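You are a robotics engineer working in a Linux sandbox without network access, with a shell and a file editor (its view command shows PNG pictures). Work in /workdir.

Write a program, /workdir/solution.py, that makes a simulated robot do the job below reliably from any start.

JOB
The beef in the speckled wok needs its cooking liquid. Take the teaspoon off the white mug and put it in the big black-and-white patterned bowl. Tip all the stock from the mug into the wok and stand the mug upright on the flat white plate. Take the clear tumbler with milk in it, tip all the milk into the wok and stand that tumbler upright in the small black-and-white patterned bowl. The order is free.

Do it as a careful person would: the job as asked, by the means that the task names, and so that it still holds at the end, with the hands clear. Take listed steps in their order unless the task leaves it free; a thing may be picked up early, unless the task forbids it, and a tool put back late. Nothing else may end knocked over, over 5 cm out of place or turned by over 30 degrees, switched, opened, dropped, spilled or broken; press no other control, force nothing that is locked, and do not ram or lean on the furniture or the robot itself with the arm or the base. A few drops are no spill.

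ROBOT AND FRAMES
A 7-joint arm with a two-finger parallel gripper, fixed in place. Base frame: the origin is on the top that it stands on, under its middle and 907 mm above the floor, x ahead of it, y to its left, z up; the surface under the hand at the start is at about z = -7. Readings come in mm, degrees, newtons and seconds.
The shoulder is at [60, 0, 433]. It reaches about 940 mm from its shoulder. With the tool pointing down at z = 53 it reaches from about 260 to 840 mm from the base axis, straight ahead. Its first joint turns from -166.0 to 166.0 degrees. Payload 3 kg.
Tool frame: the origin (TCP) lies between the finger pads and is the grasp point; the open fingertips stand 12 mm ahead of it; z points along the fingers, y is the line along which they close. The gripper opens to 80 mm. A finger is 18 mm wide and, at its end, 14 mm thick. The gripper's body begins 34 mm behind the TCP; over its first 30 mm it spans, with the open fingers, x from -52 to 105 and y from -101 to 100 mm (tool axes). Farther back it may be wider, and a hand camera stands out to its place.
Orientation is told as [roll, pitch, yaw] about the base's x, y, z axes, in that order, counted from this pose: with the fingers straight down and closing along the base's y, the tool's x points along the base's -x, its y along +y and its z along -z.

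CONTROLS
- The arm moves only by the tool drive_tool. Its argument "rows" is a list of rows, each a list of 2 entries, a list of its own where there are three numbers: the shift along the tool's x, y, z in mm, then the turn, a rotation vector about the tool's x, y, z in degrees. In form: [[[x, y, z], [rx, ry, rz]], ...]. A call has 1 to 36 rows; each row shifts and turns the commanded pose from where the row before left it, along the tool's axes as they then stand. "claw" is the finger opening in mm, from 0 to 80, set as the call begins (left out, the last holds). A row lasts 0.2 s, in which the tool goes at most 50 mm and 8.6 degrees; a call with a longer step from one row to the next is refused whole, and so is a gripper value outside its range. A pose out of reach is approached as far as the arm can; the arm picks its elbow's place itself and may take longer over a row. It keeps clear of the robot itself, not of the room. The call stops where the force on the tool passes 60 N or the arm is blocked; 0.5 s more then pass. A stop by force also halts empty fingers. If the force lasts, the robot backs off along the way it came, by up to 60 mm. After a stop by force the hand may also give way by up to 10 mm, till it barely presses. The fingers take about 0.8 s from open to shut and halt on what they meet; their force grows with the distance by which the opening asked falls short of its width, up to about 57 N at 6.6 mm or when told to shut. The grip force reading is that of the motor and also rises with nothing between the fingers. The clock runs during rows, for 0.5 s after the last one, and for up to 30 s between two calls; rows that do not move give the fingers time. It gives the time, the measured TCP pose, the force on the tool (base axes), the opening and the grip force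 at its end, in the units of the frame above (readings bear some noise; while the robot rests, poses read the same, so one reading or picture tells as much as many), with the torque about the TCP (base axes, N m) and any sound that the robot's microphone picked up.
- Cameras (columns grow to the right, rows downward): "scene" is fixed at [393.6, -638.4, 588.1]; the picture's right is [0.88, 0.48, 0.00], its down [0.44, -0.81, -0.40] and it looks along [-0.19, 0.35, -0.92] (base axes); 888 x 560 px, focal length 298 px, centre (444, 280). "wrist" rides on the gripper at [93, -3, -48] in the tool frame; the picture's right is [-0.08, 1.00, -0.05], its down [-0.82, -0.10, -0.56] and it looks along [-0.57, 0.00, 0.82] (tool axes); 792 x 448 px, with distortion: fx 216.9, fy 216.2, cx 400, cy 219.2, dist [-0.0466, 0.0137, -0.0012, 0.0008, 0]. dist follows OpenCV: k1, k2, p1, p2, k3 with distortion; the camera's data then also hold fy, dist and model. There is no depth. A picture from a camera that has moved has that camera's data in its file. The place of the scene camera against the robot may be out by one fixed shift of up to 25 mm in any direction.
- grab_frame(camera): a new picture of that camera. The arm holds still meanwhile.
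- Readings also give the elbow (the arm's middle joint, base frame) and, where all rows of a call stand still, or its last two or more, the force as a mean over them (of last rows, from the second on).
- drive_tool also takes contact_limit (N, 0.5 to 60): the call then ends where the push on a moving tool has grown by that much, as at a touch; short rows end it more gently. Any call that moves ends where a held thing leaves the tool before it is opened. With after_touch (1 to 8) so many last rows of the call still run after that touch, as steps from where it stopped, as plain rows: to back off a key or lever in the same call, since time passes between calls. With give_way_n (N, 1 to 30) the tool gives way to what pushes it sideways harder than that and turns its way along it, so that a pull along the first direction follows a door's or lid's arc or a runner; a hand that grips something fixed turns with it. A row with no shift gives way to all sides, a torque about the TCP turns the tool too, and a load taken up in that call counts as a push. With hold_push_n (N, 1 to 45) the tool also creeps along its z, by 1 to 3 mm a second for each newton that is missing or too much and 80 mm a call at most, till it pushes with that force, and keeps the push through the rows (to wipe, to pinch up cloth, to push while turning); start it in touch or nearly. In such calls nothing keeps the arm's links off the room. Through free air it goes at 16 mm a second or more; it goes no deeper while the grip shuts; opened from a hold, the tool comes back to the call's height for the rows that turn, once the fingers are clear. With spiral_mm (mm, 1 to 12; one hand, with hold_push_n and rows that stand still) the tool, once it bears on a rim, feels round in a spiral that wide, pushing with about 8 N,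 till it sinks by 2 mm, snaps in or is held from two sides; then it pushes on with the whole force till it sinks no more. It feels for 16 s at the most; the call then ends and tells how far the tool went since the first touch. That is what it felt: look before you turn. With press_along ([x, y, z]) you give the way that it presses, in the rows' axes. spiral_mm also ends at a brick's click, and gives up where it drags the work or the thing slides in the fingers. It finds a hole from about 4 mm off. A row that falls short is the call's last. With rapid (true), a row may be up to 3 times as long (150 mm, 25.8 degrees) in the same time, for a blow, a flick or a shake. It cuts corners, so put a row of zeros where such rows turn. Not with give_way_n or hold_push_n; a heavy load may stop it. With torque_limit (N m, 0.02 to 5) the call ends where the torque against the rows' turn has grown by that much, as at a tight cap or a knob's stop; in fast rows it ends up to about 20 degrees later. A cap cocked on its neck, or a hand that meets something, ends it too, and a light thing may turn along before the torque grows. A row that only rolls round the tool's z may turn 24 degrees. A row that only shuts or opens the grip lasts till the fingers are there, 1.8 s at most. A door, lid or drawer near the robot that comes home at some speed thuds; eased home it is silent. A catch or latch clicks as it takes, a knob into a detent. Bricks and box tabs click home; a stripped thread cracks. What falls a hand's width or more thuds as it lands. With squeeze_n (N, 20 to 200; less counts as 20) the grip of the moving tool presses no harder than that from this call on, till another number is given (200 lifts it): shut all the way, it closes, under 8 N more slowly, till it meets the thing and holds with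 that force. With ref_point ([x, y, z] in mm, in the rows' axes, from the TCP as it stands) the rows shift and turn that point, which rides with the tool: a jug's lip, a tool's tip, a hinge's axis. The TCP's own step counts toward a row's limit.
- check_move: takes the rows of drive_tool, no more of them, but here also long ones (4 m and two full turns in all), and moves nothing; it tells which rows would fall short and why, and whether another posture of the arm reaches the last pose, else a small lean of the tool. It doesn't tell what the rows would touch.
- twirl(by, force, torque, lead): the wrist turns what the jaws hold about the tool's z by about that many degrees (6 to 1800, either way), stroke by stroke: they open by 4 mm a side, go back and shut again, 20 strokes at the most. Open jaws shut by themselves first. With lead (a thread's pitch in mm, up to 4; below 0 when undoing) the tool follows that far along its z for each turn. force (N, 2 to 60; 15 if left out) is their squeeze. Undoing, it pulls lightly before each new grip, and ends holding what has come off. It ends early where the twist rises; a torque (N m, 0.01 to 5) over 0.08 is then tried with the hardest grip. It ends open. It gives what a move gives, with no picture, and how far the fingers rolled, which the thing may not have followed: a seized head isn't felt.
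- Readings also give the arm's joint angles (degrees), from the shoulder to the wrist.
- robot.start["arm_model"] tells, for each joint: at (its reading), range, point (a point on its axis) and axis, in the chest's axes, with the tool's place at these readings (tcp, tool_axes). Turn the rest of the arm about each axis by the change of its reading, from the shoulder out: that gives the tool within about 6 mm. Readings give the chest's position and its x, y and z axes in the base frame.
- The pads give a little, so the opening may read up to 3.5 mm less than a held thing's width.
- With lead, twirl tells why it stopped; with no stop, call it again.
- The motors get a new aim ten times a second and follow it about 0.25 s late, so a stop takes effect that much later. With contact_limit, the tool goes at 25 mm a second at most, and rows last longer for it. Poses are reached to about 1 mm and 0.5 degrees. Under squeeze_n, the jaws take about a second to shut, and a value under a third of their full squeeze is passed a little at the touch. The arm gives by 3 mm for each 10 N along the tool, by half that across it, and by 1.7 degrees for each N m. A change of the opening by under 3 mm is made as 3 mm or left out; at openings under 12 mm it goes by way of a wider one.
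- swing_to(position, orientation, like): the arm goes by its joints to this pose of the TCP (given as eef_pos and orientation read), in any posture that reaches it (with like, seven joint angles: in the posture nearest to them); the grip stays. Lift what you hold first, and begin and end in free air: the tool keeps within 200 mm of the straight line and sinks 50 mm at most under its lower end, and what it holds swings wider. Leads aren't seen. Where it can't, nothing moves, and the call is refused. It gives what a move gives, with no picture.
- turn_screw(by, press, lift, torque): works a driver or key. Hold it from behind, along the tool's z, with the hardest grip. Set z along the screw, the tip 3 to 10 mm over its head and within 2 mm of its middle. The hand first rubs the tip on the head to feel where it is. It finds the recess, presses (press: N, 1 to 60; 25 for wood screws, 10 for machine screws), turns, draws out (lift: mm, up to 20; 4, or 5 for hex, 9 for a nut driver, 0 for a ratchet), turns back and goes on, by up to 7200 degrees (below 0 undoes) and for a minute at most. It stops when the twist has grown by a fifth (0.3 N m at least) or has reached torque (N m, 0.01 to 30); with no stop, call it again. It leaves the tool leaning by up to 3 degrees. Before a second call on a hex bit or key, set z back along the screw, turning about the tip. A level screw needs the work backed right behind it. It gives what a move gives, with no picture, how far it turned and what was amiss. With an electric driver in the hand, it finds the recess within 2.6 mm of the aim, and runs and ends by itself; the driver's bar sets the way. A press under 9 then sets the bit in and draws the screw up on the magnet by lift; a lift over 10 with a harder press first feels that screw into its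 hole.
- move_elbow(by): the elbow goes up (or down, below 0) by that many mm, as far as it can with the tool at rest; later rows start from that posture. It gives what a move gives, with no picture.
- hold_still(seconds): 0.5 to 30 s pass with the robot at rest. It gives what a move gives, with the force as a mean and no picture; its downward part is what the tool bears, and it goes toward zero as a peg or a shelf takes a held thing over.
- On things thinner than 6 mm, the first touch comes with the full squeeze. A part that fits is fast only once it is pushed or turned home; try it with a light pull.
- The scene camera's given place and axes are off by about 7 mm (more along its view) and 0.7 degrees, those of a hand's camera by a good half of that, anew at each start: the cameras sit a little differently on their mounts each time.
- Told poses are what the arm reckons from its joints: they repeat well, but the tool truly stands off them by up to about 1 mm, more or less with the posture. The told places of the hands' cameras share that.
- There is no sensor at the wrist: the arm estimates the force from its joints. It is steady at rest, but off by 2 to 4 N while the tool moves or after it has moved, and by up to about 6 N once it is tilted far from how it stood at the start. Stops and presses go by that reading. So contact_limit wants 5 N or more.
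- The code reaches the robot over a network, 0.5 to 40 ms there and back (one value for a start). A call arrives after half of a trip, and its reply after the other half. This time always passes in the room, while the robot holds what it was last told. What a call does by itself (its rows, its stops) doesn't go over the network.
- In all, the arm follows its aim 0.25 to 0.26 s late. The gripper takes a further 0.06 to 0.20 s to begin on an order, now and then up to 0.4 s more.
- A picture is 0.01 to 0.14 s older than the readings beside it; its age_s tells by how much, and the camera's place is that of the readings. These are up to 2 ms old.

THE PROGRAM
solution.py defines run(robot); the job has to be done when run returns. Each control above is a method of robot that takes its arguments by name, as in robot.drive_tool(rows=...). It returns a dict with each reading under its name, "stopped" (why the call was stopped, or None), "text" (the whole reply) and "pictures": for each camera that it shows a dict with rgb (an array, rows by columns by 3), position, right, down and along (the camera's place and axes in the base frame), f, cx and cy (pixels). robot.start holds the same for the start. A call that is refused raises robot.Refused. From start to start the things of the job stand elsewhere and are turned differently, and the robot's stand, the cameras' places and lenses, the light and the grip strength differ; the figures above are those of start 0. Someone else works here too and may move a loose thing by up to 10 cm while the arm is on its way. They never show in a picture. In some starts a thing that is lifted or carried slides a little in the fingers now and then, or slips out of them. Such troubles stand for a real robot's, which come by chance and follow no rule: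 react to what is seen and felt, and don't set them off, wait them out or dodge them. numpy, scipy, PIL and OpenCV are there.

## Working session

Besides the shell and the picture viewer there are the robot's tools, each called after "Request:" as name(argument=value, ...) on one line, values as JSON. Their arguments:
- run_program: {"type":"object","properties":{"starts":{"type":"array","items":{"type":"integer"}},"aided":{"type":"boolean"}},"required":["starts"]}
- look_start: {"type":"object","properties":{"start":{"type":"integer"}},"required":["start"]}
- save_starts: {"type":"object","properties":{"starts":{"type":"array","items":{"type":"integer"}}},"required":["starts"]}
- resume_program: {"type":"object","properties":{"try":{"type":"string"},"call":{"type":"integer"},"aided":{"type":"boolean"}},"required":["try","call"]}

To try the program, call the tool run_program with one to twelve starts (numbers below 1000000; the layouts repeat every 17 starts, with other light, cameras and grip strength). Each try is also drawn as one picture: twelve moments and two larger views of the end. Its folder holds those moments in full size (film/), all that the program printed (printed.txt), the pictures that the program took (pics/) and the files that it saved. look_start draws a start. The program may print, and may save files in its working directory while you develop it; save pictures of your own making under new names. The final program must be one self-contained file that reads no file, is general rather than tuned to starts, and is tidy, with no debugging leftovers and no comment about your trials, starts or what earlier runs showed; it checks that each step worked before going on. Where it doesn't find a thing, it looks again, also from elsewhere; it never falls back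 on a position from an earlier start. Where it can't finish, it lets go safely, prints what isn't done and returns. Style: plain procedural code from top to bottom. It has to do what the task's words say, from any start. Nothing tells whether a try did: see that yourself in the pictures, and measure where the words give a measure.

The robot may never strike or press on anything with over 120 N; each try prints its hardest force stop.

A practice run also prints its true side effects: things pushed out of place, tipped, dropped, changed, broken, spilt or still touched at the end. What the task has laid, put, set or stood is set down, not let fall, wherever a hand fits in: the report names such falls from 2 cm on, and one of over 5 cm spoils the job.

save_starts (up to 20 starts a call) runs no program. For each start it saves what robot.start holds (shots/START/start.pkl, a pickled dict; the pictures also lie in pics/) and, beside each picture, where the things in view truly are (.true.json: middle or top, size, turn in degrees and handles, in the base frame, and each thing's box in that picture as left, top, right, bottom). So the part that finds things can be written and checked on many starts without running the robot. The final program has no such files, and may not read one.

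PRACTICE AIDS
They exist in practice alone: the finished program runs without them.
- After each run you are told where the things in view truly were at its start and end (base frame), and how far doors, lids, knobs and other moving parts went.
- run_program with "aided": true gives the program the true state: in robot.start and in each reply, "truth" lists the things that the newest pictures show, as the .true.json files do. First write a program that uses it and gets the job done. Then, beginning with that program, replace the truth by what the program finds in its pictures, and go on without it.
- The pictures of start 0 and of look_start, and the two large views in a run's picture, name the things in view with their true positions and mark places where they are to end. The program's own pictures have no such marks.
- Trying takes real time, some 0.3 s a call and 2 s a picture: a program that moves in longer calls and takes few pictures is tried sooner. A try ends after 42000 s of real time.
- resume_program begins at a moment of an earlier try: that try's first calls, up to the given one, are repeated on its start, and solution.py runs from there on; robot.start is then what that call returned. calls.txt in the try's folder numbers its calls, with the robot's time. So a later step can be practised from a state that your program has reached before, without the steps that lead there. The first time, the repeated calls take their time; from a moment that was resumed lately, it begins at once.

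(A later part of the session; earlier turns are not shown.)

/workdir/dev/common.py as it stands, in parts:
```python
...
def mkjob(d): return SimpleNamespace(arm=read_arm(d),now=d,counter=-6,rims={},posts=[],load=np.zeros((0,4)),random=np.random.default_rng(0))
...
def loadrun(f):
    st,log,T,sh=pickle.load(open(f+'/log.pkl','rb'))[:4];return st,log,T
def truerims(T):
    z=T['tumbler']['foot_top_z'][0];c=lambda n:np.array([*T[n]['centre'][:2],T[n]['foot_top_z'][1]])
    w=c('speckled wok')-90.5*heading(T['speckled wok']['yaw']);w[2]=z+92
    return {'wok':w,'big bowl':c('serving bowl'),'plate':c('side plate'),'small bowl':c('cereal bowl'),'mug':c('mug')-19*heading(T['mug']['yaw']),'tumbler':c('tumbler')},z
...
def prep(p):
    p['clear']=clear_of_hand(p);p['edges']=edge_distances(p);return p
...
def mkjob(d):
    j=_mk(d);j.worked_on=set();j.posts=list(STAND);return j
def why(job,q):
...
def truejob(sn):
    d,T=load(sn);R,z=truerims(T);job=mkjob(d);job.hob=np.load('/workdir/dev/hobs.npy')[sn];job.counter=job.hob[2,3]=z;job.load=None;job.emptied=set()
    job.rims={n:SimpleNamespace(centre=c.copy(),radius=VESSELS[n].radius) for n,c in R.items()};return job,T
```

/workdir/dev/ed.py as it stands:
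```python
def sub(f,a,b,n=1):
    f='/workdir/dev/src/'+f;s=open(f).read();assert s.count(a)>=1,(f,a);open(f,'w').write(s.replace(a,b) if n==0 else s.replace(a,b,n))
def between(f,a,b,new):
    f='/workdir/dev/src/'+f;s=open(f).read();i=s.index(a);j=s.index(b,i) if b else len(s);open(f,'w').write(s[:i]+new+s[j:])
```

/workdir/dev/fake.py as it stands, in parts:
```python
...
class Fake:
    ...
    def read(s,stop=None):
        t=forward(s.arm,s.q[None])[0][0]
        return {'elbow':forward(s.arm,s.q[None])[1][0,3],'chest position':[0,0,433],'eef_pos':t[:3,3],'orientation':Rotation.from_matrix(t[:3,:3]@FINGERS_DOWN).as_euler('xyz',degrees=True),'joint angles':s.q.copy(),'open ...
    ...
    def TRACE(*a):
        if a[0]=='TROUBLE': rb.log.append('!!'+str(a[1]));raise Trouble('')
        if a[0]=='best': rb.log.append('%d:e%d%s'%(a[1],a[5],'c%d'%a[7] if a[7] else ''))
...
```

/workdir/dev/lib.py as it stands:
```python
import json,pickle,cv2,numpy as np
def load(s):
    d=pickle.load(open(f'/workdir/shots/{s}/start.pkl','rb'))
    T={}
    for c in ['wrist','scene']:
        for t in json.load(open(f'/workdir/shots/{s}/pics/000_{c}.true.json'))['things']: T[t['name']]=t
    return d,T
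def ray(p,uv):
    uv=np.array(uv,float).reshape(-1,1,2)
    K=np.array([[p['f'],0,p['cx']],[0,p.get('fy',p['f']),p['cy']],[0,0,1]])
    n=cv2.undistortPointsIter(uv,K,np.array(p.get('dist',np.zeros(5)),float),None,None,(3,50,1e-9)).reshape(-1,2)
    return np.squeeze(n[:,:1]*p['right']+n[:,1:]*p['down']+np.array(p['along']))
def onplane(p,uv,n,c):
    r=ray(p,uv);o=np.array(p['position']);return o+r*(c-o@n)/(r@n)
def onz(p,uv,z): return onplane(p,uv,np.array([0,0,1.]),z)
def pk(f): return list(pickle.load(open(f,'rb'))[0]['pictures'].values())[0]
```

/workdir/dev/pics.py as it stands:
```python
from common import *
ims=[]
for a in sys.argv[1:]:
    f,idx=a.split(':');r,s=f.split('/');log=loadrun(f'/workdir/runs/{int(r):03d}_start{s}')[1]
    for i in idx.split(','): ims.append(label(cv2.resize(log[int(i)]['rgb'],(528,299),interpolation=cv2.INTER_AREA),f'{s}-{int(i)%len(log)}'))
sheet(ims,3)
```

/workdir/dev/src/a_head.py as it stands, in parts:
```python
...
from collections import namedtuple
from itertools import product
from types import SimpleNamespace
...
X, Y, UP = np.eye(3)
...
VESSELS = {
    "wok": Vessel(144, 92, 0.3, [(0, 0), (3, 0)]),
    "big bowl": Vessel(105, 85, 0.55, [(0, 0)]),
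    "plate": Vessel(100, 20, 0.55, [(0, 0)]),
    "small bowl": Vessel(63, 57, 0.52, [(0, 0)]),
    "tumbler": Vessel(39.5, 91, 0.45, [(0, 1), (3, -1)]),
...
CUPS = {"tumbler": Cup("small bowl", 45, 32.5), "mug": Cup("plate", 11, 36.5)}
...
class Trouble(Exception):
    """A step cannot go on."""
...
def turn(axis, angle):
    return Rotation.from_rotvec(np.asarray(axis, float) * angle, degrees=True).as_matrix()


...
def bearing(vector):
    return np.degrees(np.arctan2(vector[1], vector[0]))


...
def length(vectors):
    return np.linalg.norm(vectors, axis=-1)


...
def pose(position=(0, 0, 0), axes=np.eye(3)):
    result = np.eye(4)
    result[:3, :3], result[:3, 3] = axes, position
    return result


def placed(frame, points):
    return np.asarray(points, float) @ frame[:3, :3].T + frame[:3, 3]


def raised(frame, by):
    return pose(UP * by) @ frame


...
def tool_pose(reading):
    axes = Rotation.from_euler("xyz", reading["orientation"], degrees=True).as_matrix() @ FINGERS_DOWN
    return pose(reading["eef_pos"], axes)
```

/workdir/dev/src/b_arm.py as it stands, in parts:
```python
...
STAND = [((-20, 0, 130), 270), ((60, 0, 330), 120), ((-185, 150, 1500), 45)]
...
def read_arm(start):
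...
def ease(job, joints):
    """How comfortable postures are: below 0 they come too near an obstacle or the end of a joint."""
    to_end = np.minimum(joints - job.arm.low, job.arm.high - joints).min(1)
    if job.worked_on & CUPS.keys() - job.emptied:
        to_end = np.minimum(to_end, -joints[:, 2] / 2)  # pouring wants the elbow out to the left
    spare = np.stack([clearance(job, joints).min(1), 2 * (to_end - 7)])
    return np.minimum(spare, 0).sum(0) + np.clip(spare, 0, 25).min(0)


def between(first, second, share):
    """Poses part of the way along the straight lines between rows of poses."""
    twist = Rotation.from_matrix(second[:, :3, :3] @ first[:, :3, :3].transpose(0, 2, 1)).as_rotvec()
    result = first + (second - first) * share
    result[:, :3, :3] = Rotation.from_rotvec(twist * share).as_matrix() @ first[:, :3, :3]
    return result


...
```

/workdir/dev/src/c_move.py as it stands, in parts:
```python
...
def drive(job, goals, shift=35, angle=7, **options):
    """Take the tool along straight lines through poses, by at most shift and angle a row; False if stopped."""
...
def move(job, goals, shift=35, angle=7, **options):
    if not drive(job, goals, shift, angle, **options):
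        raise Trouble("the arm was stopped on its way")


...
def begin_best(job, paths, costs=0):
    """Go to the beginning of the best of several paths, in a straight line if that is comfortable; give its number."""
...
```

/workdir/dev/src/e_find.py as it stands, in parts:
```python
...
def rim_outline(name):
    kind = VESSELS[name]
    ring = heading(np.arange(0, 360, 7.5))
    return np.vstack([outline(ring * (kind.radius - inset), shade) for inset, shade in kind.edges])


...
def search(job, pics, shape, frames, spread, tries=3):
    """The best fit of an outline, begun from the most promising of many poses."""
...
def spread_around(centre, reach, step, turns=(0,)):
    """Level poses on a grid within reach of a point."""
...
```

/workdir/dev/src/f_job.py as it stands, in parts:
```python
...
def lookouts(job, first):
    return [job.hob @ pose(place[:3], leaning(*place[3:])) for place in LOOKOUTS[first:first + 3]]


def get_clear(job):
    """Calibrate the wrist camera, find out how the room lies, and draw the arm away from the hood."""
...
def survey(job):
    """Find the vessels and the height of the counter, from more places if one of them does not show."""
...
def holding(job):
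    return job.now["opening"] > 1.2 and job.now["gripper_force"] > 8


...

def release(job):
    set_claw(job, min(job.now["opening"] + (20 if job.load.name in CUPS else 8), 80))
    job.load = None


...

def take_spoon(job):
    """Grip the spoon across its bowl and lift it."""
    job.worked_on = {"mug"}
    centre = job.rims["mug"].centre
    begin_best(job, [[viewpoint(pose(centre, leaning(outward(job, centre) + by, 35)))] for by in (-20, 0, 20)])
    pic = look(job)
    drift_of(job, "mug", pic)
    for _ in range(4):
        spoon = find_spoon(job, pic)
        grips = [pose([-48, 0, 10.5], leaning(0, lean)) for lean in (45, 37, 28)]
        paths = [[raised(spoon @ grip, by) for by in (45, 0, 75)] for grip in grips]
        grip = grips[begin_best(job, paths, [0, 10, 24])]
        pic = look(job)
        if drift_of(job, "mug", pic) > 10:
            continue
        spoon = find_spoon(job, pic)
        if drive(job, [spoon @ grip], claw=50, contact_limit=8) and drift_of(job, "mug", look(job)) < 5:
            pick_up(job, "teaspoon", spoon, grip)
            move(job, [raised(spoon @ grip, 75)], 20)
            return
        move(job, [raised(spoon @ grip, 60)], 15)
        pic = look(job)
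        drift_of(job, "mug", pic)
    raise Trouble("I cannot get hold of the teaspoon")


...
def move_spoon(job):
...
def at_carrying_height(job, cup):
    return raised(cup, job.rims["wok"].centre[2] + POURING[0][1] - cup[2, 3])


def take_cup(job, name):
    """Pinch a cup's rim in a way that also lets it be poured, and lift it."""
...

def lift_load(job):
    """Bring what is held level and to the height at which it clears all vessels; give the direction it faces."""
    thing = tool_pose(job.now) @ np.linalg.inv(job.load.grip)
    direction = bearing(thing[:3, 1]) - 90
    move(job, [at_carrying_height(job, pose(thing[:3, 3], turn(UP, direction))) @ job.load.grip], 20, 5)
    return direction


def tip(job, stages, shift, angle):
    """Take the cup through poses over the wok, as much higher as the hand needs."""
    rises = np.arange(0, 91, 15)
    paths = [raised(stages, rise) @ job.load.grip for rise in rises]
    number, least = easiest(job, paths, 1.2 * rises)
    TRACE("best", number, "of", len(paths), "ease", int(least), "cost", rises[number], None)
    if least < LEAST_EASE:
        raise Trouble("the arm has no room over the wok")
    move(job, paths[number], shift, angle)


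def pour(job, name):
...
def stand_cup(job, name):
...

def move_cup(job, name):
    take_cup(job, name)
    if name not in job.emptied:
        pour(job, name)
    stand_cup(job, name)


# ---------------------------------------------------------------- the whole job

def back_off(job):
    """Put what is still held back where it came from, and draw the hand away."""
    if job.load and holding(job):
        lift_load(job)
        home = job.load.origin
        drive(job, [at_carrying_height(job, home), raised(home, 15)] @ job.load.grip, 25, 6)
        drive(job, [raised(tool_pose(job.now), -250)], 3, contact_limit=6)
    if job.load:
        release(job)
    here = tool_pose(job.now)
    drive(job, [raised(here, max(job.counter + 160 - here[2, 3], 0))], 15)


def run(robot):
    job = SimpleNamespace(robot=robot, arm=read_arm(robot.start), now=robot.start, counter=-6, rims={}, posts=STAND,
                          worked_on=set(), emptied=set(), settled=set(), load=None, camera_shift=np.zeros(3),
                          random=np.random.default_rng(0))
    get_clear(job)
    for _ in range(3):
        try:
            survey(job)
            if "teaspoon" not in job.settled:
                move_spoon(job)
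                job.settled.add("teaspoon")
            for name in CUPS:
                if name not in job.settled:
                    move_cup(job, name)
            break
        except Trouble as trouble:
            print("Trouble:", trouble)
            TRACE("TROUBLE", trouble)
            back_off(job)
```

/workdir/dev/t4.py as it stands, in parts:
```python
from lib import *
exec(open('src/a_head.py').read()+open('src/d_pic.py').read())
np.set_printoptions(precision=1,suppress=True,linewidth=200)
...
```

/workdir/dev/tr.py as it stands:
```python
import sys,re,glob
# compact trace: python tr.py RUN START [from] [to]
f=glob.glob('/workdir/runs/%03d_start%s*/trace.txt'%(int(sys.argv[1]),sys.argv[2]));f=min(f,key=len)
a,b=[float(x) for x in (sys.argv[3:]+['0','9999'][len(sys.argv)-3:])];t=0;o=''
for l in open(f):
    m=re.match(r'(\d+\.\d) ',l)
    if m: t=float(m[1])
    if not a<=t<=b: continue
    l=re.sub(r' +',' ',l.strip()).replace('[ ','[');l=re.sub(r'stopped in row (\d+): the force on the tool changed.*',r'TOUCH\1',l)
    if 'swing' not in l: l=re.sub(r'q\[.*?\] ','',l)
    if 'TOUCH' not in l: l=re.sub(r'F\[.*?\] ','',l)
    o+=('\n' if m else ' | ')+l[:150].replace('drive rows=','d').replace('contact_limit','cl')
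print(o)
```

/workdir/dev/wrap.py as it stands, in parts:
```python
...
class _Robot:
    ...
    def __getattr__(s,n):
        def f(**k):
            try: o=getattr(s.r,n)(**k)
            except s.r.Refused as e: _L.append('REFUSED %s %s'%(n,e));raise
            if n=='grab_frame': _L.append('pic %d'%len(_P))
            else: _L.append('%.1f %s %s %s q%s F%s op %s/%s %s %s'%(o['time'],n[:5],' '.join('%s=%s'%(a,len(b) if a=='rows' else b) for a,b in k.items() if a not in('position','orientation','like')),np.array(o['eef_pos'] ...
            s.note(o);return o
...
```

```bash
cd /workdir/dev; python - <<'E'
from ed import *
f='f_job.py'
sub('b_arm.py','if job.worked_on & CUPS.keys() - job.emptied:','if job.task in CUPS.keys() - job.emptied:')
between(f,'def move_cup',None,'''def move_cup(job, name):
    if name == "mug" and not job.mug_is_free:
        raise Trouble("the teaspoon still lies on the mug")
    take_cup(job, name)
    if name not in job.emptied:
        pour(job, name)
    stand_cup(job, name)


# ---------------------------------------------------------------- the whole job

def back_off(job):
    """Put what is still held back where it came from, and draw the hand away."""
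    if job.load and holding(job):
        home, level = job.load.origin, levelled_load(job)
        drive(job, [level, at_carrying_height(job, home), raised(home, 15)] @ job.load.grip, 25, 6)
        drive(job, [raised(tool_pose(job.now), -250)], 3, contact_limit=6)
    if job.load:
        release(job)
    here = tool_pose(job.now)
    drive(job, [raised(here, max(job.counter + 160 - here[2, 3], 0))], 15)


def run(robot):
    job = SimpleNamespace(robot=robot, arm=read_arm(robot.start), now=robot.start, counter=-6, rims={}, posts=STAND,
                          task=None, worked_on=set(), emptied=set(), settled=set(), mug_is_free=False, load=None,
                          camera_shift=np.zeros(3), random=np.random.default_rng(0))
    failures, surveyed = dict.fromkeys(["teaspoon", *CUPS], 0), False
    with suppress(Trouble):
        get_clear(job)
    while failures and min(failures.values()) < 4:
        job.task = min(failures, key=lambda name: failures[name] // 2)
        try:
            if not surveyed:
                survey(job)
                surveyed = True
            if job.task in CUPS:
                move_cup(job, job.task)
            else:
                move_spoon(job)
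            del failures[job.task]
        except (Trouble, robot.Refused) as trouble:
            print(f"Trouble with the {job.task}: {trouble}.")
            TRACE("TROUBLE", trouble)
            failures[job.task] += 1
            surveyed = False
            back_off(job)
    job.worked_on = set()
    with suppress(Trouble):
        begin_best(job, [[place] for place in lookouts(job, 0)])
    for name in failures:
        if name in CUPS.keys() - job.emptied:
            print(f"Not done: the {name} is not emptied into the wok.")
        print(f"Not done: the {name} is not set down at the {CUPS[name].stand if name in CUPS else 'big bowl'}.")
''')
between(f,'def lift_load','def tip(','''def levelled_load(job):
    """The pose of what is held when it is brought level and to the height at which it clears all vessels."""
    thing = tool_pose(job.now) @ np.linalg.inv(job.load.grip)
    return at_carrying_height(job, pose(thing[:3, 3], turn(UP, bearing(thing[:3, 1]) - 90)))


''')
sub(f,'    lift_load(job)\n','    move(job, [levelled_load(job) @ job.load.grip], 20, 5)\n',0)
sub(f,'''    take_spoon(job)
    job.worked_on = {"big bowl"}
''','''    take_spoon(job)
    job.worked_on = {"big bowl"}
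''')
sub(f,'''    release(job)
    move(job, [near, above], 20)
''','''    release(job)
    job.mug_is_free = True
    move(job, [near, above], 20)
''')
sub('a_head.py','from itertools import product','from contextlib import suppress\nfrom itertools import product')
s=open('common.py').read();open('common.py','w').write(s.replace('j.worked_on=set();','j.worked_on=set();j.task=None;'))
s=open('wrap.py').read();open('wrap.py','w').write(s.replace("o['stopped'] or '',","(o['stopped'] or '')+(str(o['elbow']) if n=='move_elbow' else ''),"))
E
python fake.py 0 11 7; ./build.sh wrap.py
```

```text
0 |ta 0:e25 1:e25c10 0:e1 |ta 0:e20 |po 0:e25 E-125/0 0:e19 0:e23 0:e14 E139/0 |st 4:e20 |ta 0:e8 |po 0:e11 E-133/0 0:e19 0:e17 0:e13 E150/0 |st 24:e16 0:e25 miss 0.3 1s
11 |ta 0:e23 0:e18 0:e1 |ta 0:e23 |po 0:e25 E-122/-1 0:e19 0:e20 0:e13 E138/0 |st 0:e19 |ta 2:e15 |po 0:e18 E-127/0 0:e19 0:e18 0:e12 E145/0 |st 25:e15c14 0:e25 miss 0.3 1s
7 |ta 0:e25 0:e13 S88 S139 3:e1 S127 S60 |ta 0:e25 S48 S30 |po 0:e25 E-83/0 0:e19 0:e22 0:e15 E97/-1 |st 5:e20 |ta 4:e-2 |po 0:e7 E-102/0 0:e20 0:e14 0:e13 E120/0 |st 25:e18c14 0:e25 miss 0.3 7s
1093 ../solution.py
```

Request:
run_program(starts=[26,22,27,61], aided=true)

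```text
start 26: the program ran to its end; ended at 124 s after 82 calls; force stops 0; side effects: none; picture: runs/019_start26/film.png
truly, at the start (base frame, mm): teaspoon middle [303.0, -729.0, 95.0], turned 133.0 degrees; serving bowl middle [693.0, -614.0, 36.0], turned 141.0 degrees; mug middle [291.0, -715.0, 41.0], turned 133.0 degrees; speckled wok middle [88.0, -562.0, 52.0], turned 79.0 degrees; side plate middle [484.0, -748.0, 4.0], turned 148.0 degrees; tumbler middle [382.0, -617.0, 40.0], turned 135.0 degrees; cereal bowl middle [445.0, -406.0, 23.0], turned -125.0 degrees
truly, at the end (base frame, mm): teaspoon middle [676.0, -609.0, 21.0], turned 159.0 degrees; serving bowl middle [693.0, -614.0, 36.0], turned 141.0 degrees; mug middle [460.0, -733.0, 48.0], turned 165.0 degrees; speckled wok middle [88.0, -562.0, 52.0], turned 79.0 degrees; side plate middle [484.0, -748.0, 4.0], turned 148.0 degrees; tumbler middle [445.0, -406.0, 52.0], turned 105.0 degrees; cereal bowl middle [445.0, -406.0, 23.0], turned -125.0 degrees; sweet soy bottle middle [392.0, -879.0, 85.0], turned 117.0 degrees; measuring jug middle [634.0, -902.0, 66.0], turned -15.0 degrees; beef chunk middle [170.0, -669.0, 27.0], turned 54.0 degrees; beef chunk middle [143.0, -612.0, 18.0], turned 130.0 degrees; beef chunk middle [148.0, -647.0, 18.0], turned 123.0 degrees; beef chunk middle [156.0, -678.0, 20.0], turned 167.0 degrees; sunflower oil bottle middle [243.0, -879.0, 130.0], turned 103.0 degrees; beef chunk middle [151.0, -705.0, 28.0], turned 34.0 degrees; shallot slice middle [133.0, -677.0, 27.0], turned 153.0 degrees
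truly, parts that move: top hob unit pan drawer slides from 0 (shut) to 475 (open) mm: 0 at the start, 0 to 0 on the way, 0 at the end; left zone key slides from 0 (shut) to 2 (open) mm: -0 at the start, -0 to -0 on the way, -0 at the end; minus key slides from 0 (shut) to 2 (open) mm: -0 at the start, -0 to -0 on the way, -0 at the end

start 22: the program ran to its end; ended at 134 s after 83 calls; force stops 0; side effects: none; picture: runs/019_start22/film.png
truly, at the start (base frame, mm): teaspoon middle [317.0, -780.0, 95.0], turned 130.0 degrees; serving bowl middle [735.0, -593.0, 37.0], turned 136.0 degrees; mug middle [305.0, -766.0, 42.0], turned 130.0 degrees; speckled wok middle [90.0, -557.0, 52.0], turned 71.0 degrees; side plate middle [508.0, -751.0, 4.0], turned 135.0 degrees; tumbler middle [381.0, -619.0, 40.0], turned 137.0 degrees; cereal bowl middle [480.0, -361.0, 23.0], turned 92.0 degrees; plus key middle [36.0, -366.0, -1.0], slid to -0.0 (shut 0.0, open 2.0); minus key middle [74.0, -399.0, -1.0], slid to -0.0 (shut 0.0, open 2.0); shallot slice middle [49.0, -537.0, 24.0], turned 173.0 degrees; beef chunk middle [25.0, -547.0, 21.0], turned 55.0 degrees; right zone key middle [-35.0, -303.0, -1.0], slid to -0.0 (shut 0.0, open 2.0); beef chunk middle [45.0, -551.0, 21.0], turned 154.0 degrees; beef chunk middle [66.0, -548.0, 21.0], turned 119.0 degrees; shallot slice middle [45.0, -571.0, 27.0], turned 180.0 degrees; garlic slice middle [75.0, -566.0, 26.0], turned -179.0 degrees
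truly, at the end (base frame, mm): teaspoon middle [723.0, -579.0, 22.0], turned 137.0 degrees; serving bowl middle [736.0, -593.0, 37.0], turned 136.0 degrees; mug middle [482.0, -734.0, 48.0], turned 164.0 degrees; speckled wok middle [90.0, -557.0, 52.0], turned 71.0 degrees; side plate middle [508.0, -751.0, 4.0], turned 135.0 degrees; tumbler middle [480.0, -361.0, 53.0], turned 111.0 degrees; cereal bowl middle [481.0, -361.0, 23.0], turned 92.0 degrees; left zone key middle [146.0, -461.0, -1.0], slid to -0.0 (shut 0.0, open 2.0); minus key middle [74.0, -399.0, -1.0], slid to -0.0 (shut 0.0, open 2.0); beef chunk middle [137.0, -615.0, 18.0], turned 121.0 degrees
truly, parts that move: plus key slides from 0 (shut) to 2 (open) mm: -0 at the start, -0 to -0 on the way, -0 at the end; minus key slides from 0 (shut) to 2 (open) mm: -0 at the start, -0 to -0 on the way, -0 at the end; right zone key slides from 0 (shut) to 2 (open) mm: -0 at the start, -0 to -0 on the way, -0 at the end; left zone key slides from 0 (shut) to 2 (open) mm: -0 at the start, -0 to -0 on the way, -0 at the end

start 27: the program ran to its end; ended at 183 s after 118 calls; force stops 0; side effects: none; picture: runs/019_start27/film.png
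truly, at the start (base frame, mm): teaspoon middle [767.0, 213.0, 94.0], turned -149.0 degrees; serving bowl middle [676.0, 638.0, 35.0], turned -149.0 degrees; mug middle [752.0, 203.0, 40.0], turned -148.0 degrees; speckled wok middle [590.0, 5.0, 51.0], turned 176.0 degrees; side plate middle [764.0, 428.0, 3.0], turned -135.0 degrees; tumbler middle [634.0, 308.0, 39.0], turned -148.0 degrees; cereal bowl middle [510.0, 525.0, 22.0], turned -72.0 degrees; left zone key middle [467.0, 89.0, -2.0], slid to -0.0 (shut 0.0, open 2.0); minus key middle [395.0, 26.0, -2.0], slid to -0.0 (shut 0.0, open 2.0); plus key middle [358.0, -6.0, -2.0], slid to -0.0 (shut 0.0, open 2.0); garlic slice middle [602.0, -7.0, 25.0], turned -73.0 degrees; beef chunk middle [603.0, 24.0, 16.0], turned -122.0 degrees; beef chunk middle [615.0, 50.0, 16.0], turned -126.0 degrees; right zone key middle [286.0, -69.0, -2.0], slid to -0.0 (shut 0.0, open 2.0); beef chunk middle [633.0, 67.0, 17.0], turned -133.0 degrees; beef chunk middle [623.0, 29.0, 17.0], turned -43.0 degrees
truly, at the end (base frame, mm): teaspoon middle [660.0, 628.0, 20.0], turned -152.0 degrees; serving bowl middle [676.0, 638.0, 35.0], turned -149.0 degrees; mug middle [752.0, 414.0, 46.0], turned -127.0 degrees; speckled wok middle [590.0, 5.0, 51.0], turned 176.0 degrees; side plate middle [764.0, 428.0, 3.0], turned -135.0 degrees; tumbler middle [509.0, 524.0, 51.0], turned -102.0 degrees; cereal bowl middle [509.0, 524.0, 22.0], turned -72.0 degrees; left zone key middle [467.0, 89.0, -2.0], slid to -0.0 (shut 0.0, open 2.0); top hob unit pan drawer middle [402.0, 220.0, -129.0], slid to 0.0 (shut 0.0, open 475.0); minus key middle [395.0, 26.0, -2.0], slid to -0.0 (shut 0.0, open 2.0)
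truly, parts that move: left zone key slides from 0 (shut) to 2 (open) mm: -0 at the start, -0 to -0 on the way, -0 at the end; minus key slides from 0 (shut) to 2 (open) mm: -0 at the start, -0 to -0 on the way, -0 at the end; plus key slides from 0 (shut) to 2 (open) mm: -0 at the start, -0 to -0 on the way, -0 at the end; right zone key slides from 0 (shut) to 2 (open) mm: -0 at the start, -0 to -0 on the way, -0 at the end; top hob unit pan drawer slides from 0 (shut) to 475 (open) mm: 0 at the start, 0 to 0 on the way, 0 at the end; top left unit drawer slides from 0 (shut) to 475 (open) mm: 0 at the start, 0 to 0 on the way, 0 at the end
Trouble with the teaspoon: the mug is not to be seen.
Trouble with the teaspoon: the mug is not to be seen.
Trouble with the mug: the teaspoon still lies on the mug.
Trouble with the mug: the teaspoon still lies on the mug.

start 61: the program ran to its end; ended at 145 s after 89 calls; force stops 0; side effects: none; picture: runs/019_start61/film.png
truly, at the start (base frame, mm): teaspoon middle [767.0, 213.0, 94.0], turned -149.0 degrees; serving bowl middle [676.0, 638.0, 35.0], turned -149.0 degrees; mug middle [752.0, 203.0, 40.0], turned -148.0 degrees; speckled wok middle [590.0, 5.0, 51.0], turned 176.0 degrees; side plate middle [764.0, 428.0, 3.0], turned -135.0 degrees; tumbler middle [633.0, 308.0, 39.0], turned -148.0 degrees; cereal bowl middle [510.0, 525.0, 22.0], turned -72.0 degrees; right zone key middle [286.0, -69.0, -2.0], slid to -0.0 (shut 0.0, open 2.0); plus key middle [358.0, -6.0, -2.0], slid to -0.0 (shut 0.0, open 2.0); minus key middle [395.0, 26.0, -2.0], slid to -0.0 (shut 0.0, open 2.0); hob power key middle [215.0, -132.0, -2.0], slid to -0.0 (shut 0.0, open 2.0)
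truly, at the end (base frame, mm): teaspoon middle [661.0, 628.0, 20.0], turned -149.0 degrees; serving bowl middle [676.0, 638.0, 35.0], turned -149.0 degrees; mug middle [752.0, 412.0, 46.0], turned -126.0 degrees; speckled wok middle [590.0, 5.0, 51.0], turned 176.0 degrees; side plate middle [764.0, 428.0, 3.0], turned -135.0 degrees; tumbler middle [511.0, 524.0, 51.0], turned -104.0 degrees; cereal bowl middle [511.0, 524.0, 22.0], turned -72.0 degrees; left zone key middle [467.0, 89.0, -2.0], slid to -0.0 (shut 0.0, open 2.0); minus key middle [395.0, 26.0, -2.0], slid to -0.0 (shut 0.0, open 2.0)
truly, parts that move: right zone key slides from 0 (shut) to 2 (open) mm: -0 at the start, -0 to -0 on the way, -0 at the end; plus key slides from 0 (shut) to 2 (open) mm: -0 at the start, -0 to -0 on the way, -0 at the end; minus key slides from 0 (shut) to 2 (open) mm: -0 at the start, -0 to -0 on the way, -0 at the end; hob power key slides from 0 (shut) to 2 (open) mm: -0 at the start, -0 to -0 on the way, -0 at the end; dial turns from 0 (shut) to 355 (open) degrees: 0 at the start, 0 to 0 on the way, 0 at the end; left zone key slides from 0 (shut) to 2 (open) mm: -0 at the start, -0 to -0 on the way, -0 at the end; top left unit drawer slides from 0 (shut) to 475 (open) mm: 0 at the start, 0 to 0 on the way, 0 at the end
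```

```bash
cd /workdir/dev; python tr.py 19 26 38 75 | cut -c1-230; python tr.py 19 27 18 45 | cut -c1-200;  for s in 26 22 27 61; do grep -hE 'in hand|laid|offset' ../runs/019_start$s/trace.txt | sed 's/ *in hand//; s/\[[^]]*\] \[/[/; s/  */ /g' | tr '\n' ';'; echo; done
```

```text
38.0 d4 claw=32 [419.1 -623.5 108.6] op 31.6/0.0
40.1 d2 cl=8 [419.5 -623.9 68. ] op 31.6/0.1 | pic 9 | rim tumbler 0 [382.6 -617. 84.9] 1.018 0.61
41.6 d2 claw=0 [419.2 -624. 67.8] op 5.2/23.7 | TRUE tumbler [382 -619 40 139 0]
42.9 d4 [420.4 -623.9 93. ] op 5.4/23.8 | TRUE tumbler [383 -618 65 138 0]
44.4 d5 [420.4 -623.8 190.5] op 5.4/23.7 | TRUE tumbler [384 -618 163 138 0] | best 0 of 7 ease 25 cost 0 None
46.5 d8 [170.4 -675.1 191.9] op 5.4/24.6 | TRUE tumbler [141 -652 164 107 0] | pic 10 | in hand 0.63 [2.4 0.5 -0.2] [-0.4 1.8] | rim wok 0 [70.2 -649. 84.8] 1.015 0.52
48.1 move_ by=-100.79999999999995 [171.5 -675.6 192.6] op 5.4/23.8 [337.1, -171.0, 456.9] | TRUE tumbler [143 -652 165 107 1] | best 0 of 7 ease 20 cost 0 None
51.2 d13 [119.1 -695.1 225.8] op 5.2/23.9 | TRUE tumbler [136 -688 184 50 53] | pic 11 | in hand 0.63 [0.6 -0.1 0. ] [-2.1 0. ] | best 0 of 7 ease 15 cost 0 None
56.6 d23 [95.1 -658.3 217.8] op 5.4/24.2 | TRUE tumbler [133 -644 197 74 108]
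59.1 hold_ seconds=2 [95. -658.5 217.5] op 5.4/24.4 | pic 12 | in hand 0.59 [1.3 0.6 2.5] [1.1 -2.3] | best 0 of 7 ease 12 cost 0 None
63.6 d18 [174.4 -666.5 188.9] op 5.2/23.7 | TRUE tumbler [146 -644 161 108 2]
64.9 move_ by=103.0 [174.8 -666.3 188.8] op 5.2/24.1 [296.0, -192.0, 551.0]
65.6 d1 [174.6 -666.1 188.3] op 5.2/24.1 | best 0 of 9 ease 20 cost 0 None
68.8 d13 [492.5 -386.1 190.4] op 5.2/23.5 | TRUE tumbler [466 -362 162 103 2] | pic 13 | in hand 0.66 [-1.6 -0.2 -1.6] [1.1 0.2] | rim small bowl 0 [445.3 -405.5 49.6] 0.997 0.72
70.9 d7 [472.7 -428.7 99.2] op 5.2/23.9 | TRUE tumbler [446 -405 71 104 1] | pic 14 | in hand 0.66 [-0.2 -0. -0.1] [0.2 0.3] | rim small bowl 0 [446.5 -404.9 49.6] 1.020 0.68
72.0 d2 [472.8 -429.5 91.9] op 5.2/24.1 | TRUE tumbler [445 -406 64 104 1]
74.4 d13 cl=6 [473.4 -429.2 80.6] F[1.6 1.3 -5.5] op 5.2/24.0 TOUCH9 | TRUE tumbler [445 -405 53 104 2]

21.6 swing [723.8 215.3 148.2] q[46 51 -23 108 36 -6 -177] op 79.9/0.1 | pic 3 | rim mug 0 [767.5 212.8 86.4] 0.999 0.30 | rim mug 140 [768.4 211.3 86.4] 0.972 0.34 | TROUBLE the mug is not to be seen
22.5 d1 [724.1 215.6 151.2] op 79.9/0.0 | best 0 of 1 ease 15 cost 0 None
25.2 d11 [431.9 392.3 232.3] op 79.9/0.2 | pic 4
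27.1 d5 [608.5 466.3 232.3] op 79.9/0.1 | pic 5
28.7 d5 [649.8 265.2 211.8] op 79.9/0.0 | pic 6 | rim wok 480 [675.2 -2.3 84.6] 0.992 0.53 | rim big bowl 480 [675.6 637.9 78.4] 0.999 0.79 | rim plate 480 [763.8 427.5 11.8] 0.995 0.82 | rim small bo
32.8 d4 [722.6 216.2 148. ] op 79.9/0.0 | pic 7 | rim mug 0 [767.8 211.9 86.5] 0.961 0.35 | rim mug 140 [767.8 211.8 86.5] 0.964 0.35 | TROUBLE the mug is not to be seen
34.4 d1 [723.5 215.5 152. ] op 79.9/0.1 | best 0 of 1 ease 14 cost 0 None
37.7 d10 [434. 393.9 232. ] op 79.9/0.0 | pic 8
40.1 d5 [607.2 466.3 231.3] op 79.9/0.1 | pic 9
41.9 d5 [650.9 264.3 212. ] op 79.9/0.1 | pic 10 | rim wok 480 [676.8 -7.1 80.2] 1.016 0.54 | rim big bowl 480 [675. 637.5 78.6] 0.996 0.78 | rim plate 480 [763.6 428.1 12.2] 0.994 0.76 | rim small bo
 laid [ 675.5 -608.4 10.9] 0.52; 0.63 [-0.4 1.8]; 0.63 [-2.1 0. ]; 0.59 [ 1.1 -2.3]; 0.66 [1.1 0.2]; 0.66 [0.2 0.3]; offset [1.4 0.8 2.3]; 0.59 [-0. -0.8]; 0.65 [-0.4 -0.1]; 0.64 [ 0.1 -0. ]; 0.60 [0.6 0. ]; 0.61 [ 0.2 -0.2]; offset [-0.8 0.3 -2.5];
 laid [ 720.5 -578.4 12.4] 0.58; 0.61 [-1.3 1.9]; 0.57 [0.9 0.4]; 0.56 [-0.3 -2.2]; 0.58 [-1.8 -1.3]; 0.59 [-0.8 0.8]; offset [-0.6 -1. 2.6]; 0.56 [ 0.1 -0.4]; 0.62 [0.7 0.6]; 0.67 [-0.5 -0.4]; 0.44 [0.1 0.2]; 0.60 [-0.4 0.4]; offset [-1.7 1. -1.2];
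 0.64 [-1.3 2.3]; 0.58 [-0.1 -0.2]; 0.57 [ 0.6 -2.4]; 0.63 [-0.2 2. ]; 0.63 [-0.5 -2.7]; offset [0.2 2.3 1.9]; laid [657. 628.7 13.2] 0.53; 0.53 [ 2.2 -0.3]; 0.58 [-1.5 -0.4]; 0.61 [-4.8 -1.2]; 0.48 [ 4.8 -0.7]; 0.54 [ 0.6 -0. ]; offset [ 0.4 2.2 -2.1];
 laid [658.5 626.5 11.6] 0.58; 0.63 [-0.2 1.2]; 0.61 [-1.6 0. ]; 0.61 [-0.6 -1.3]; 0.62 [-0.3 1.9]; 0.66 [0.5 0.2]; offset [-1.3 0.9 2.1]; 0.51 [-0.2 -0.6]; 0.63 [-0.4 0.3]; 0.61 [0. 0.1]; 0.57 [ 0.3 -0.5]; 0.54 [0.4 0.2]; offset [-0.4 0.6 -1.9];
```

View /workdir/runs/019_start26/film.png

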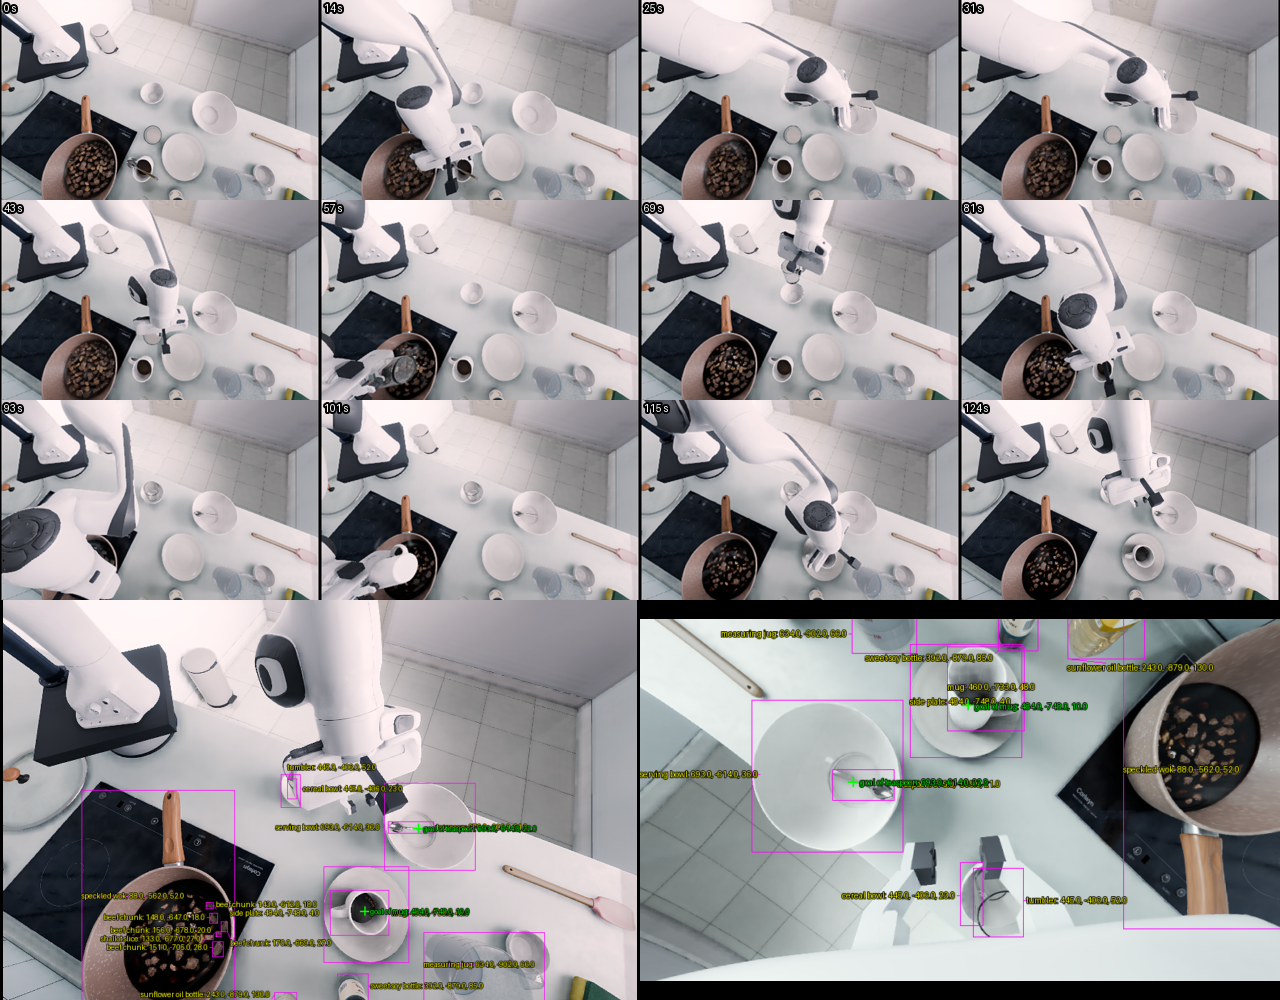

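```bash
cd /workdir/dev; grep -n -A1 'hold_' ../runs/019_start26/trace.txt | grep pic; grep -n -A1 'hold_' ../runs/018_start25/trace.txt | grep pic; python pics.py 19/26:12,20,-1 18/25:20,-1 19/27:3
```

```text
87-pic 12
144-pic 20
85-pic 12
137-pic 20
```

View /workdir/dev/o.png

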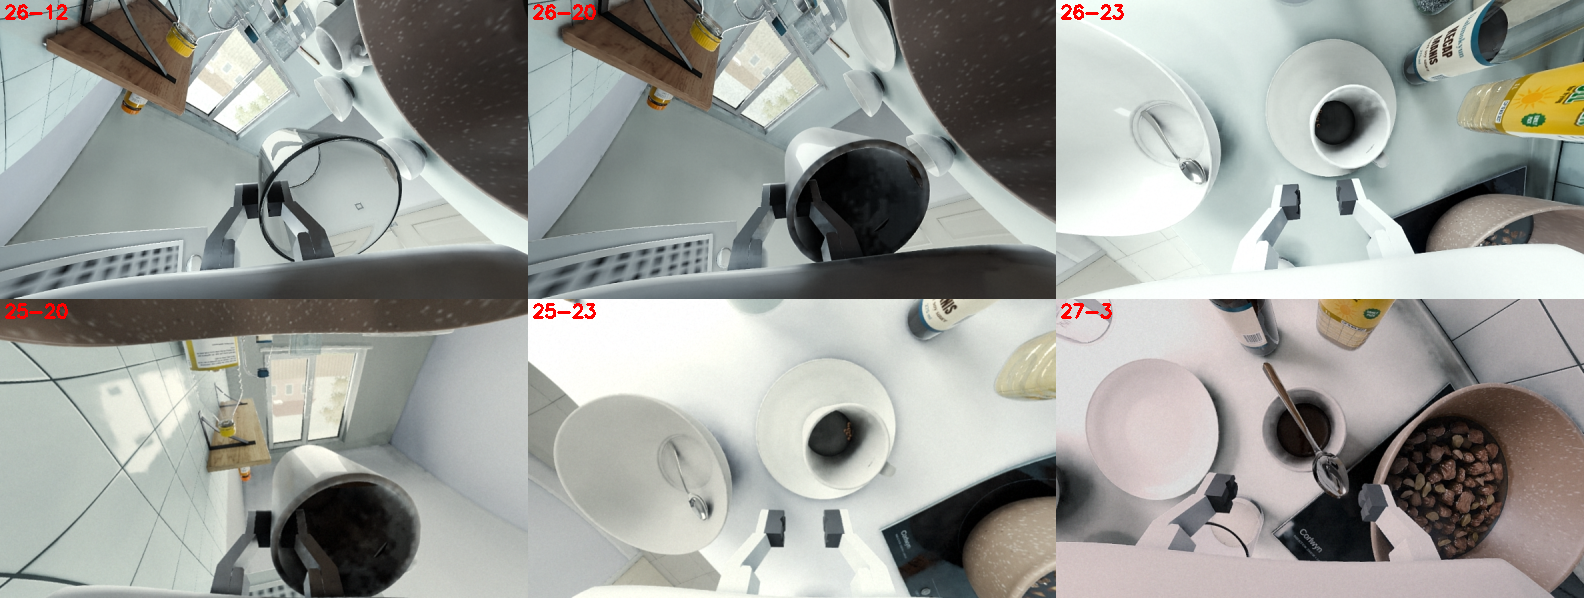

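```bash
cd /workdir/dev; cat > t29.py <<'E'
from common import *
import common
common.TRACE=lambda *a:None
for f in sys.argv[1:]:
    st,log,T=loadrun(f);pics=[prep(p) for p in log[:3]];T0=dict(T);T0.update(log[2]['truth']);R,z=truerims(T0);job=mkjob(st);sn=int(f.split('start')[1]);job.hob=np.load('hobs.npy')[sn if sn<80 else sn%17];o=[]
    for name,kind in VESSELS.items():
        fr=spread_around(placed(job.hob,[370,220,kind.height]),480,8);d=length((fr[:,:3,3]-R[name])[:,:2]);k=d>25
        for other in list(VESSELS)[:list(VESSELS).index(name)]: k&=length((fr[:,:3,3]-R[other])[:,:2])>.7*(VESSELS[other].radius+kind.radius)
        a=search(job,pics,rim_outline(name),fr[d<12],[5,5,6,0,0,0,3],1);b=search(job,pics,rim_outline(name),fr[k],[5,5,6,0,0,0,3],4)
        o.append('%s %.2f/%.2f%s'%(name[:3],a[2],b[2],'*' if length((a[0]-b[0])[:3,3])<8 else ' '))
    print('%3d'%sn,*o,flush=True)
E
(python t29.py ../runs/019_start* ../runs/018_start{17,19,20} > /tmp/a.txt 2>&1 & python t29.py ../runs/018_start{21,23,24,25} ../runs/015_start* > /tmp/b.txt 2>&1; wait); cat /tmp/a.txt /tmp/b.txt
```

```text
 22 wok 0.47/0.33  big 0.73/0.32  pla 0.72/0.35  sma 0.80/0.44  tum 0.73/0.36  mug 0.49/0.38 
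 26 wok 0.55/0.31  big 0.76/0.32  pla 0.84/0.29  sma 0.79/0.43  tum 0.82/0.36  mug 0.61/0.36 
 27 wok 0.52/0.23  big 0.78/0.33  pla 0.82/0.50* sma 0.77/0.37  tum 0.73/0.34  mug 0.46/0.33 
 61 wok 0.55/0.34  big 0.79/0.40  pla 0.81/0.68* sma 0.76/0.40  tum 0.74/0.37  mug 0.60/0.37 
 17 wok 0.50/0.32  big 0.85/0.34  pla 0.80/0.75* sma 0.81/0.39  tum 0.75/0.37  mug 0.49/0.28 
 19 wok 0.43/0.29  big 0.74/0.31  pla 0.69/0.33  sma 0.79/0.38  tum 0.71/0.33  mug 0.55/0.34 
 20 wok 0.51/0.54  big 0.68/0.32  pla 0.74/0.28  sma 0.75/0.44  tum 0.56/0.35  mug 0.52/0.38 
 21 wok 0.48/0.27  big 0.67/0.36  pla 0.70/0.67* sma 0.78/0.39  tum 0.72/0.35  mug 0.48/0.26 
 23 wok 0.46/0.29  big 0.75/0.38  pla 0.81/0.37  sma 0.72/0.39  tum 0.70/0.36  mug 0.59/0.29 
 24 wok 0.43/0.25  big 0.67/0.33  pla 0.69/0.34  sma 0.73/0.37  tum 0.73/0.36  mug 0.54/0.34 
 25 wok 0.47/0.37  big 0.82/0.32  pla 0.83/0.35  sma 0.78/0.47  tum 0.75/0.35  mug 0.49/0.36 
 12 wok 0.57/0.31  big 0.76/0.39  pla 0.78/0.35  sma 0.77/0.34  tum 0.78/0.36  mug 0.53/0.36 
 13 wok 0.56/0.53* big 0.72/0.38  pla 0.77/0.32  sma 0.77/0.37  tum 0.66/0.37  mug 0.55/0.41 
 16 wok 0.47/0.27  big 0.76/0.32  pla 0.78/0.31  sma 0.74/0.36  tum 0.74/0.34  mug 0.47/0.38 
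```

```bash
cd /workdir/dev; sed -e "s/for name,kind in VESSELS.items():/for name,kind in [(n,VESSELS[n]) for n in('wok','mug')]:/" -e "s/'\*' if length((a\[0\]-b\[0\])\[:3,3\])<8 else ' '/str(I(a[0][:3,3]-R[name]))+str(I(b[0][:3,3]-R[name]))+str(I(placed(np.linalg.inv(job.hob),b[0][:3,3])))/" t29.py > t30.py; (python t30.py ../runs/019_start* ../runs/018_start{17,19,20} > /tmp/a.txt 2>&1 & python t30.py ../runs/018_start{21,23,24,25} ../runs/015_start* > /tmp/b.txt 2>&1; wait); cat /tmp/a.txt /tmp/b.txt
```

```text
 22 wok 0.47/0.33[0, 4, 1][-64, 190, -1][-28, 55, 91] mug 0.48/0.37[-2, 1, 0][39, 656, -1][27, 539, 94]
 26 wok 0.55/0.31[0, -3, -1][-80, 245, -1][-35, 89, 91] mug 0.62/0.36[2, -2, -1][37, 606, -3][28, 536, 92]
 27 wok 0.52/0.23[-4, 1, -1][196, 114, 3][410, -104, 94] mug 0.47/0.33[0, 0, -2][99, 245, -2][634, 159, 92]
 61 wok 0.55/0.34[-1, 0, 4][279, 14, 2][393, -239, 93] mug 0.59/0.38[-2, 1, 1][143, 62, -2][532, -12, 92]
 17 wok 0.50/0.32[-4, 2, 2][-58, 187, 5][-44, 39, 96] mug 0.49/0.30[1, 1, 1][69, 601, -3][35, 531, 91]
 19 wok 0.43/0.29[-6, 1, 2][564, 404, 0][396, 611, 91] mug 0.55/0.33[-1, 2, 0][218, -66, 4][649, 128, 98]
 20 wok 0.51/0.54[2, -5, 1][-3, -11, -7][157, -51, 87] mug 0.52/0.38[1, 0, 0][-409, 4, 2][6, 34, 99]
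 21 wok 0.48/0.27[-2, 5, -1][-74, 135, 3][18, 4, 96] mug 0.48/0.28[1, 2, -3][100, 579, 1][110, 523, 97]
 23 wok 0.46/0.29[-1, -2, 1][4, 29, -3][116, -14, 89] mug 0.60/0.29[0, 0, 2][-118, 558, -4][252, 602, 91]
 24 wok 0.43/0.25[3, 2, 3][280, -25, 1][480, -42, 90] mug 0.55/0.33[1, 2, -1][-356, 514, 0][28, 537, 92]
 25 wok 0.47/0.37[-5, -2, -2][16, 18, 10][137, -22, 100] mug 0.50/0.38[0, 1, 1][-377, 477, -4][24, 541, 89]
 12 wok 0.57/0.31[-1, 2, 3][11, -5, 3][198, -55, 94] mug 0.53/0.36[0, 1, 1][423, 156, -4][812, 238, 90]
 13 wok 0.56/0.53[-4, -3, -2][-10, -3, -7][137, -30, 91] mug 0.55/0.44[2, -1, 0][61, -168, -4][573, -20, 97]
 16 wok 0.47/0.27[-5, 1, -4][33, -19, -6][159, -50, 89] mug 0.48/0.36[0, 0, -3][219, -39, -4][605, 106, 94]
```

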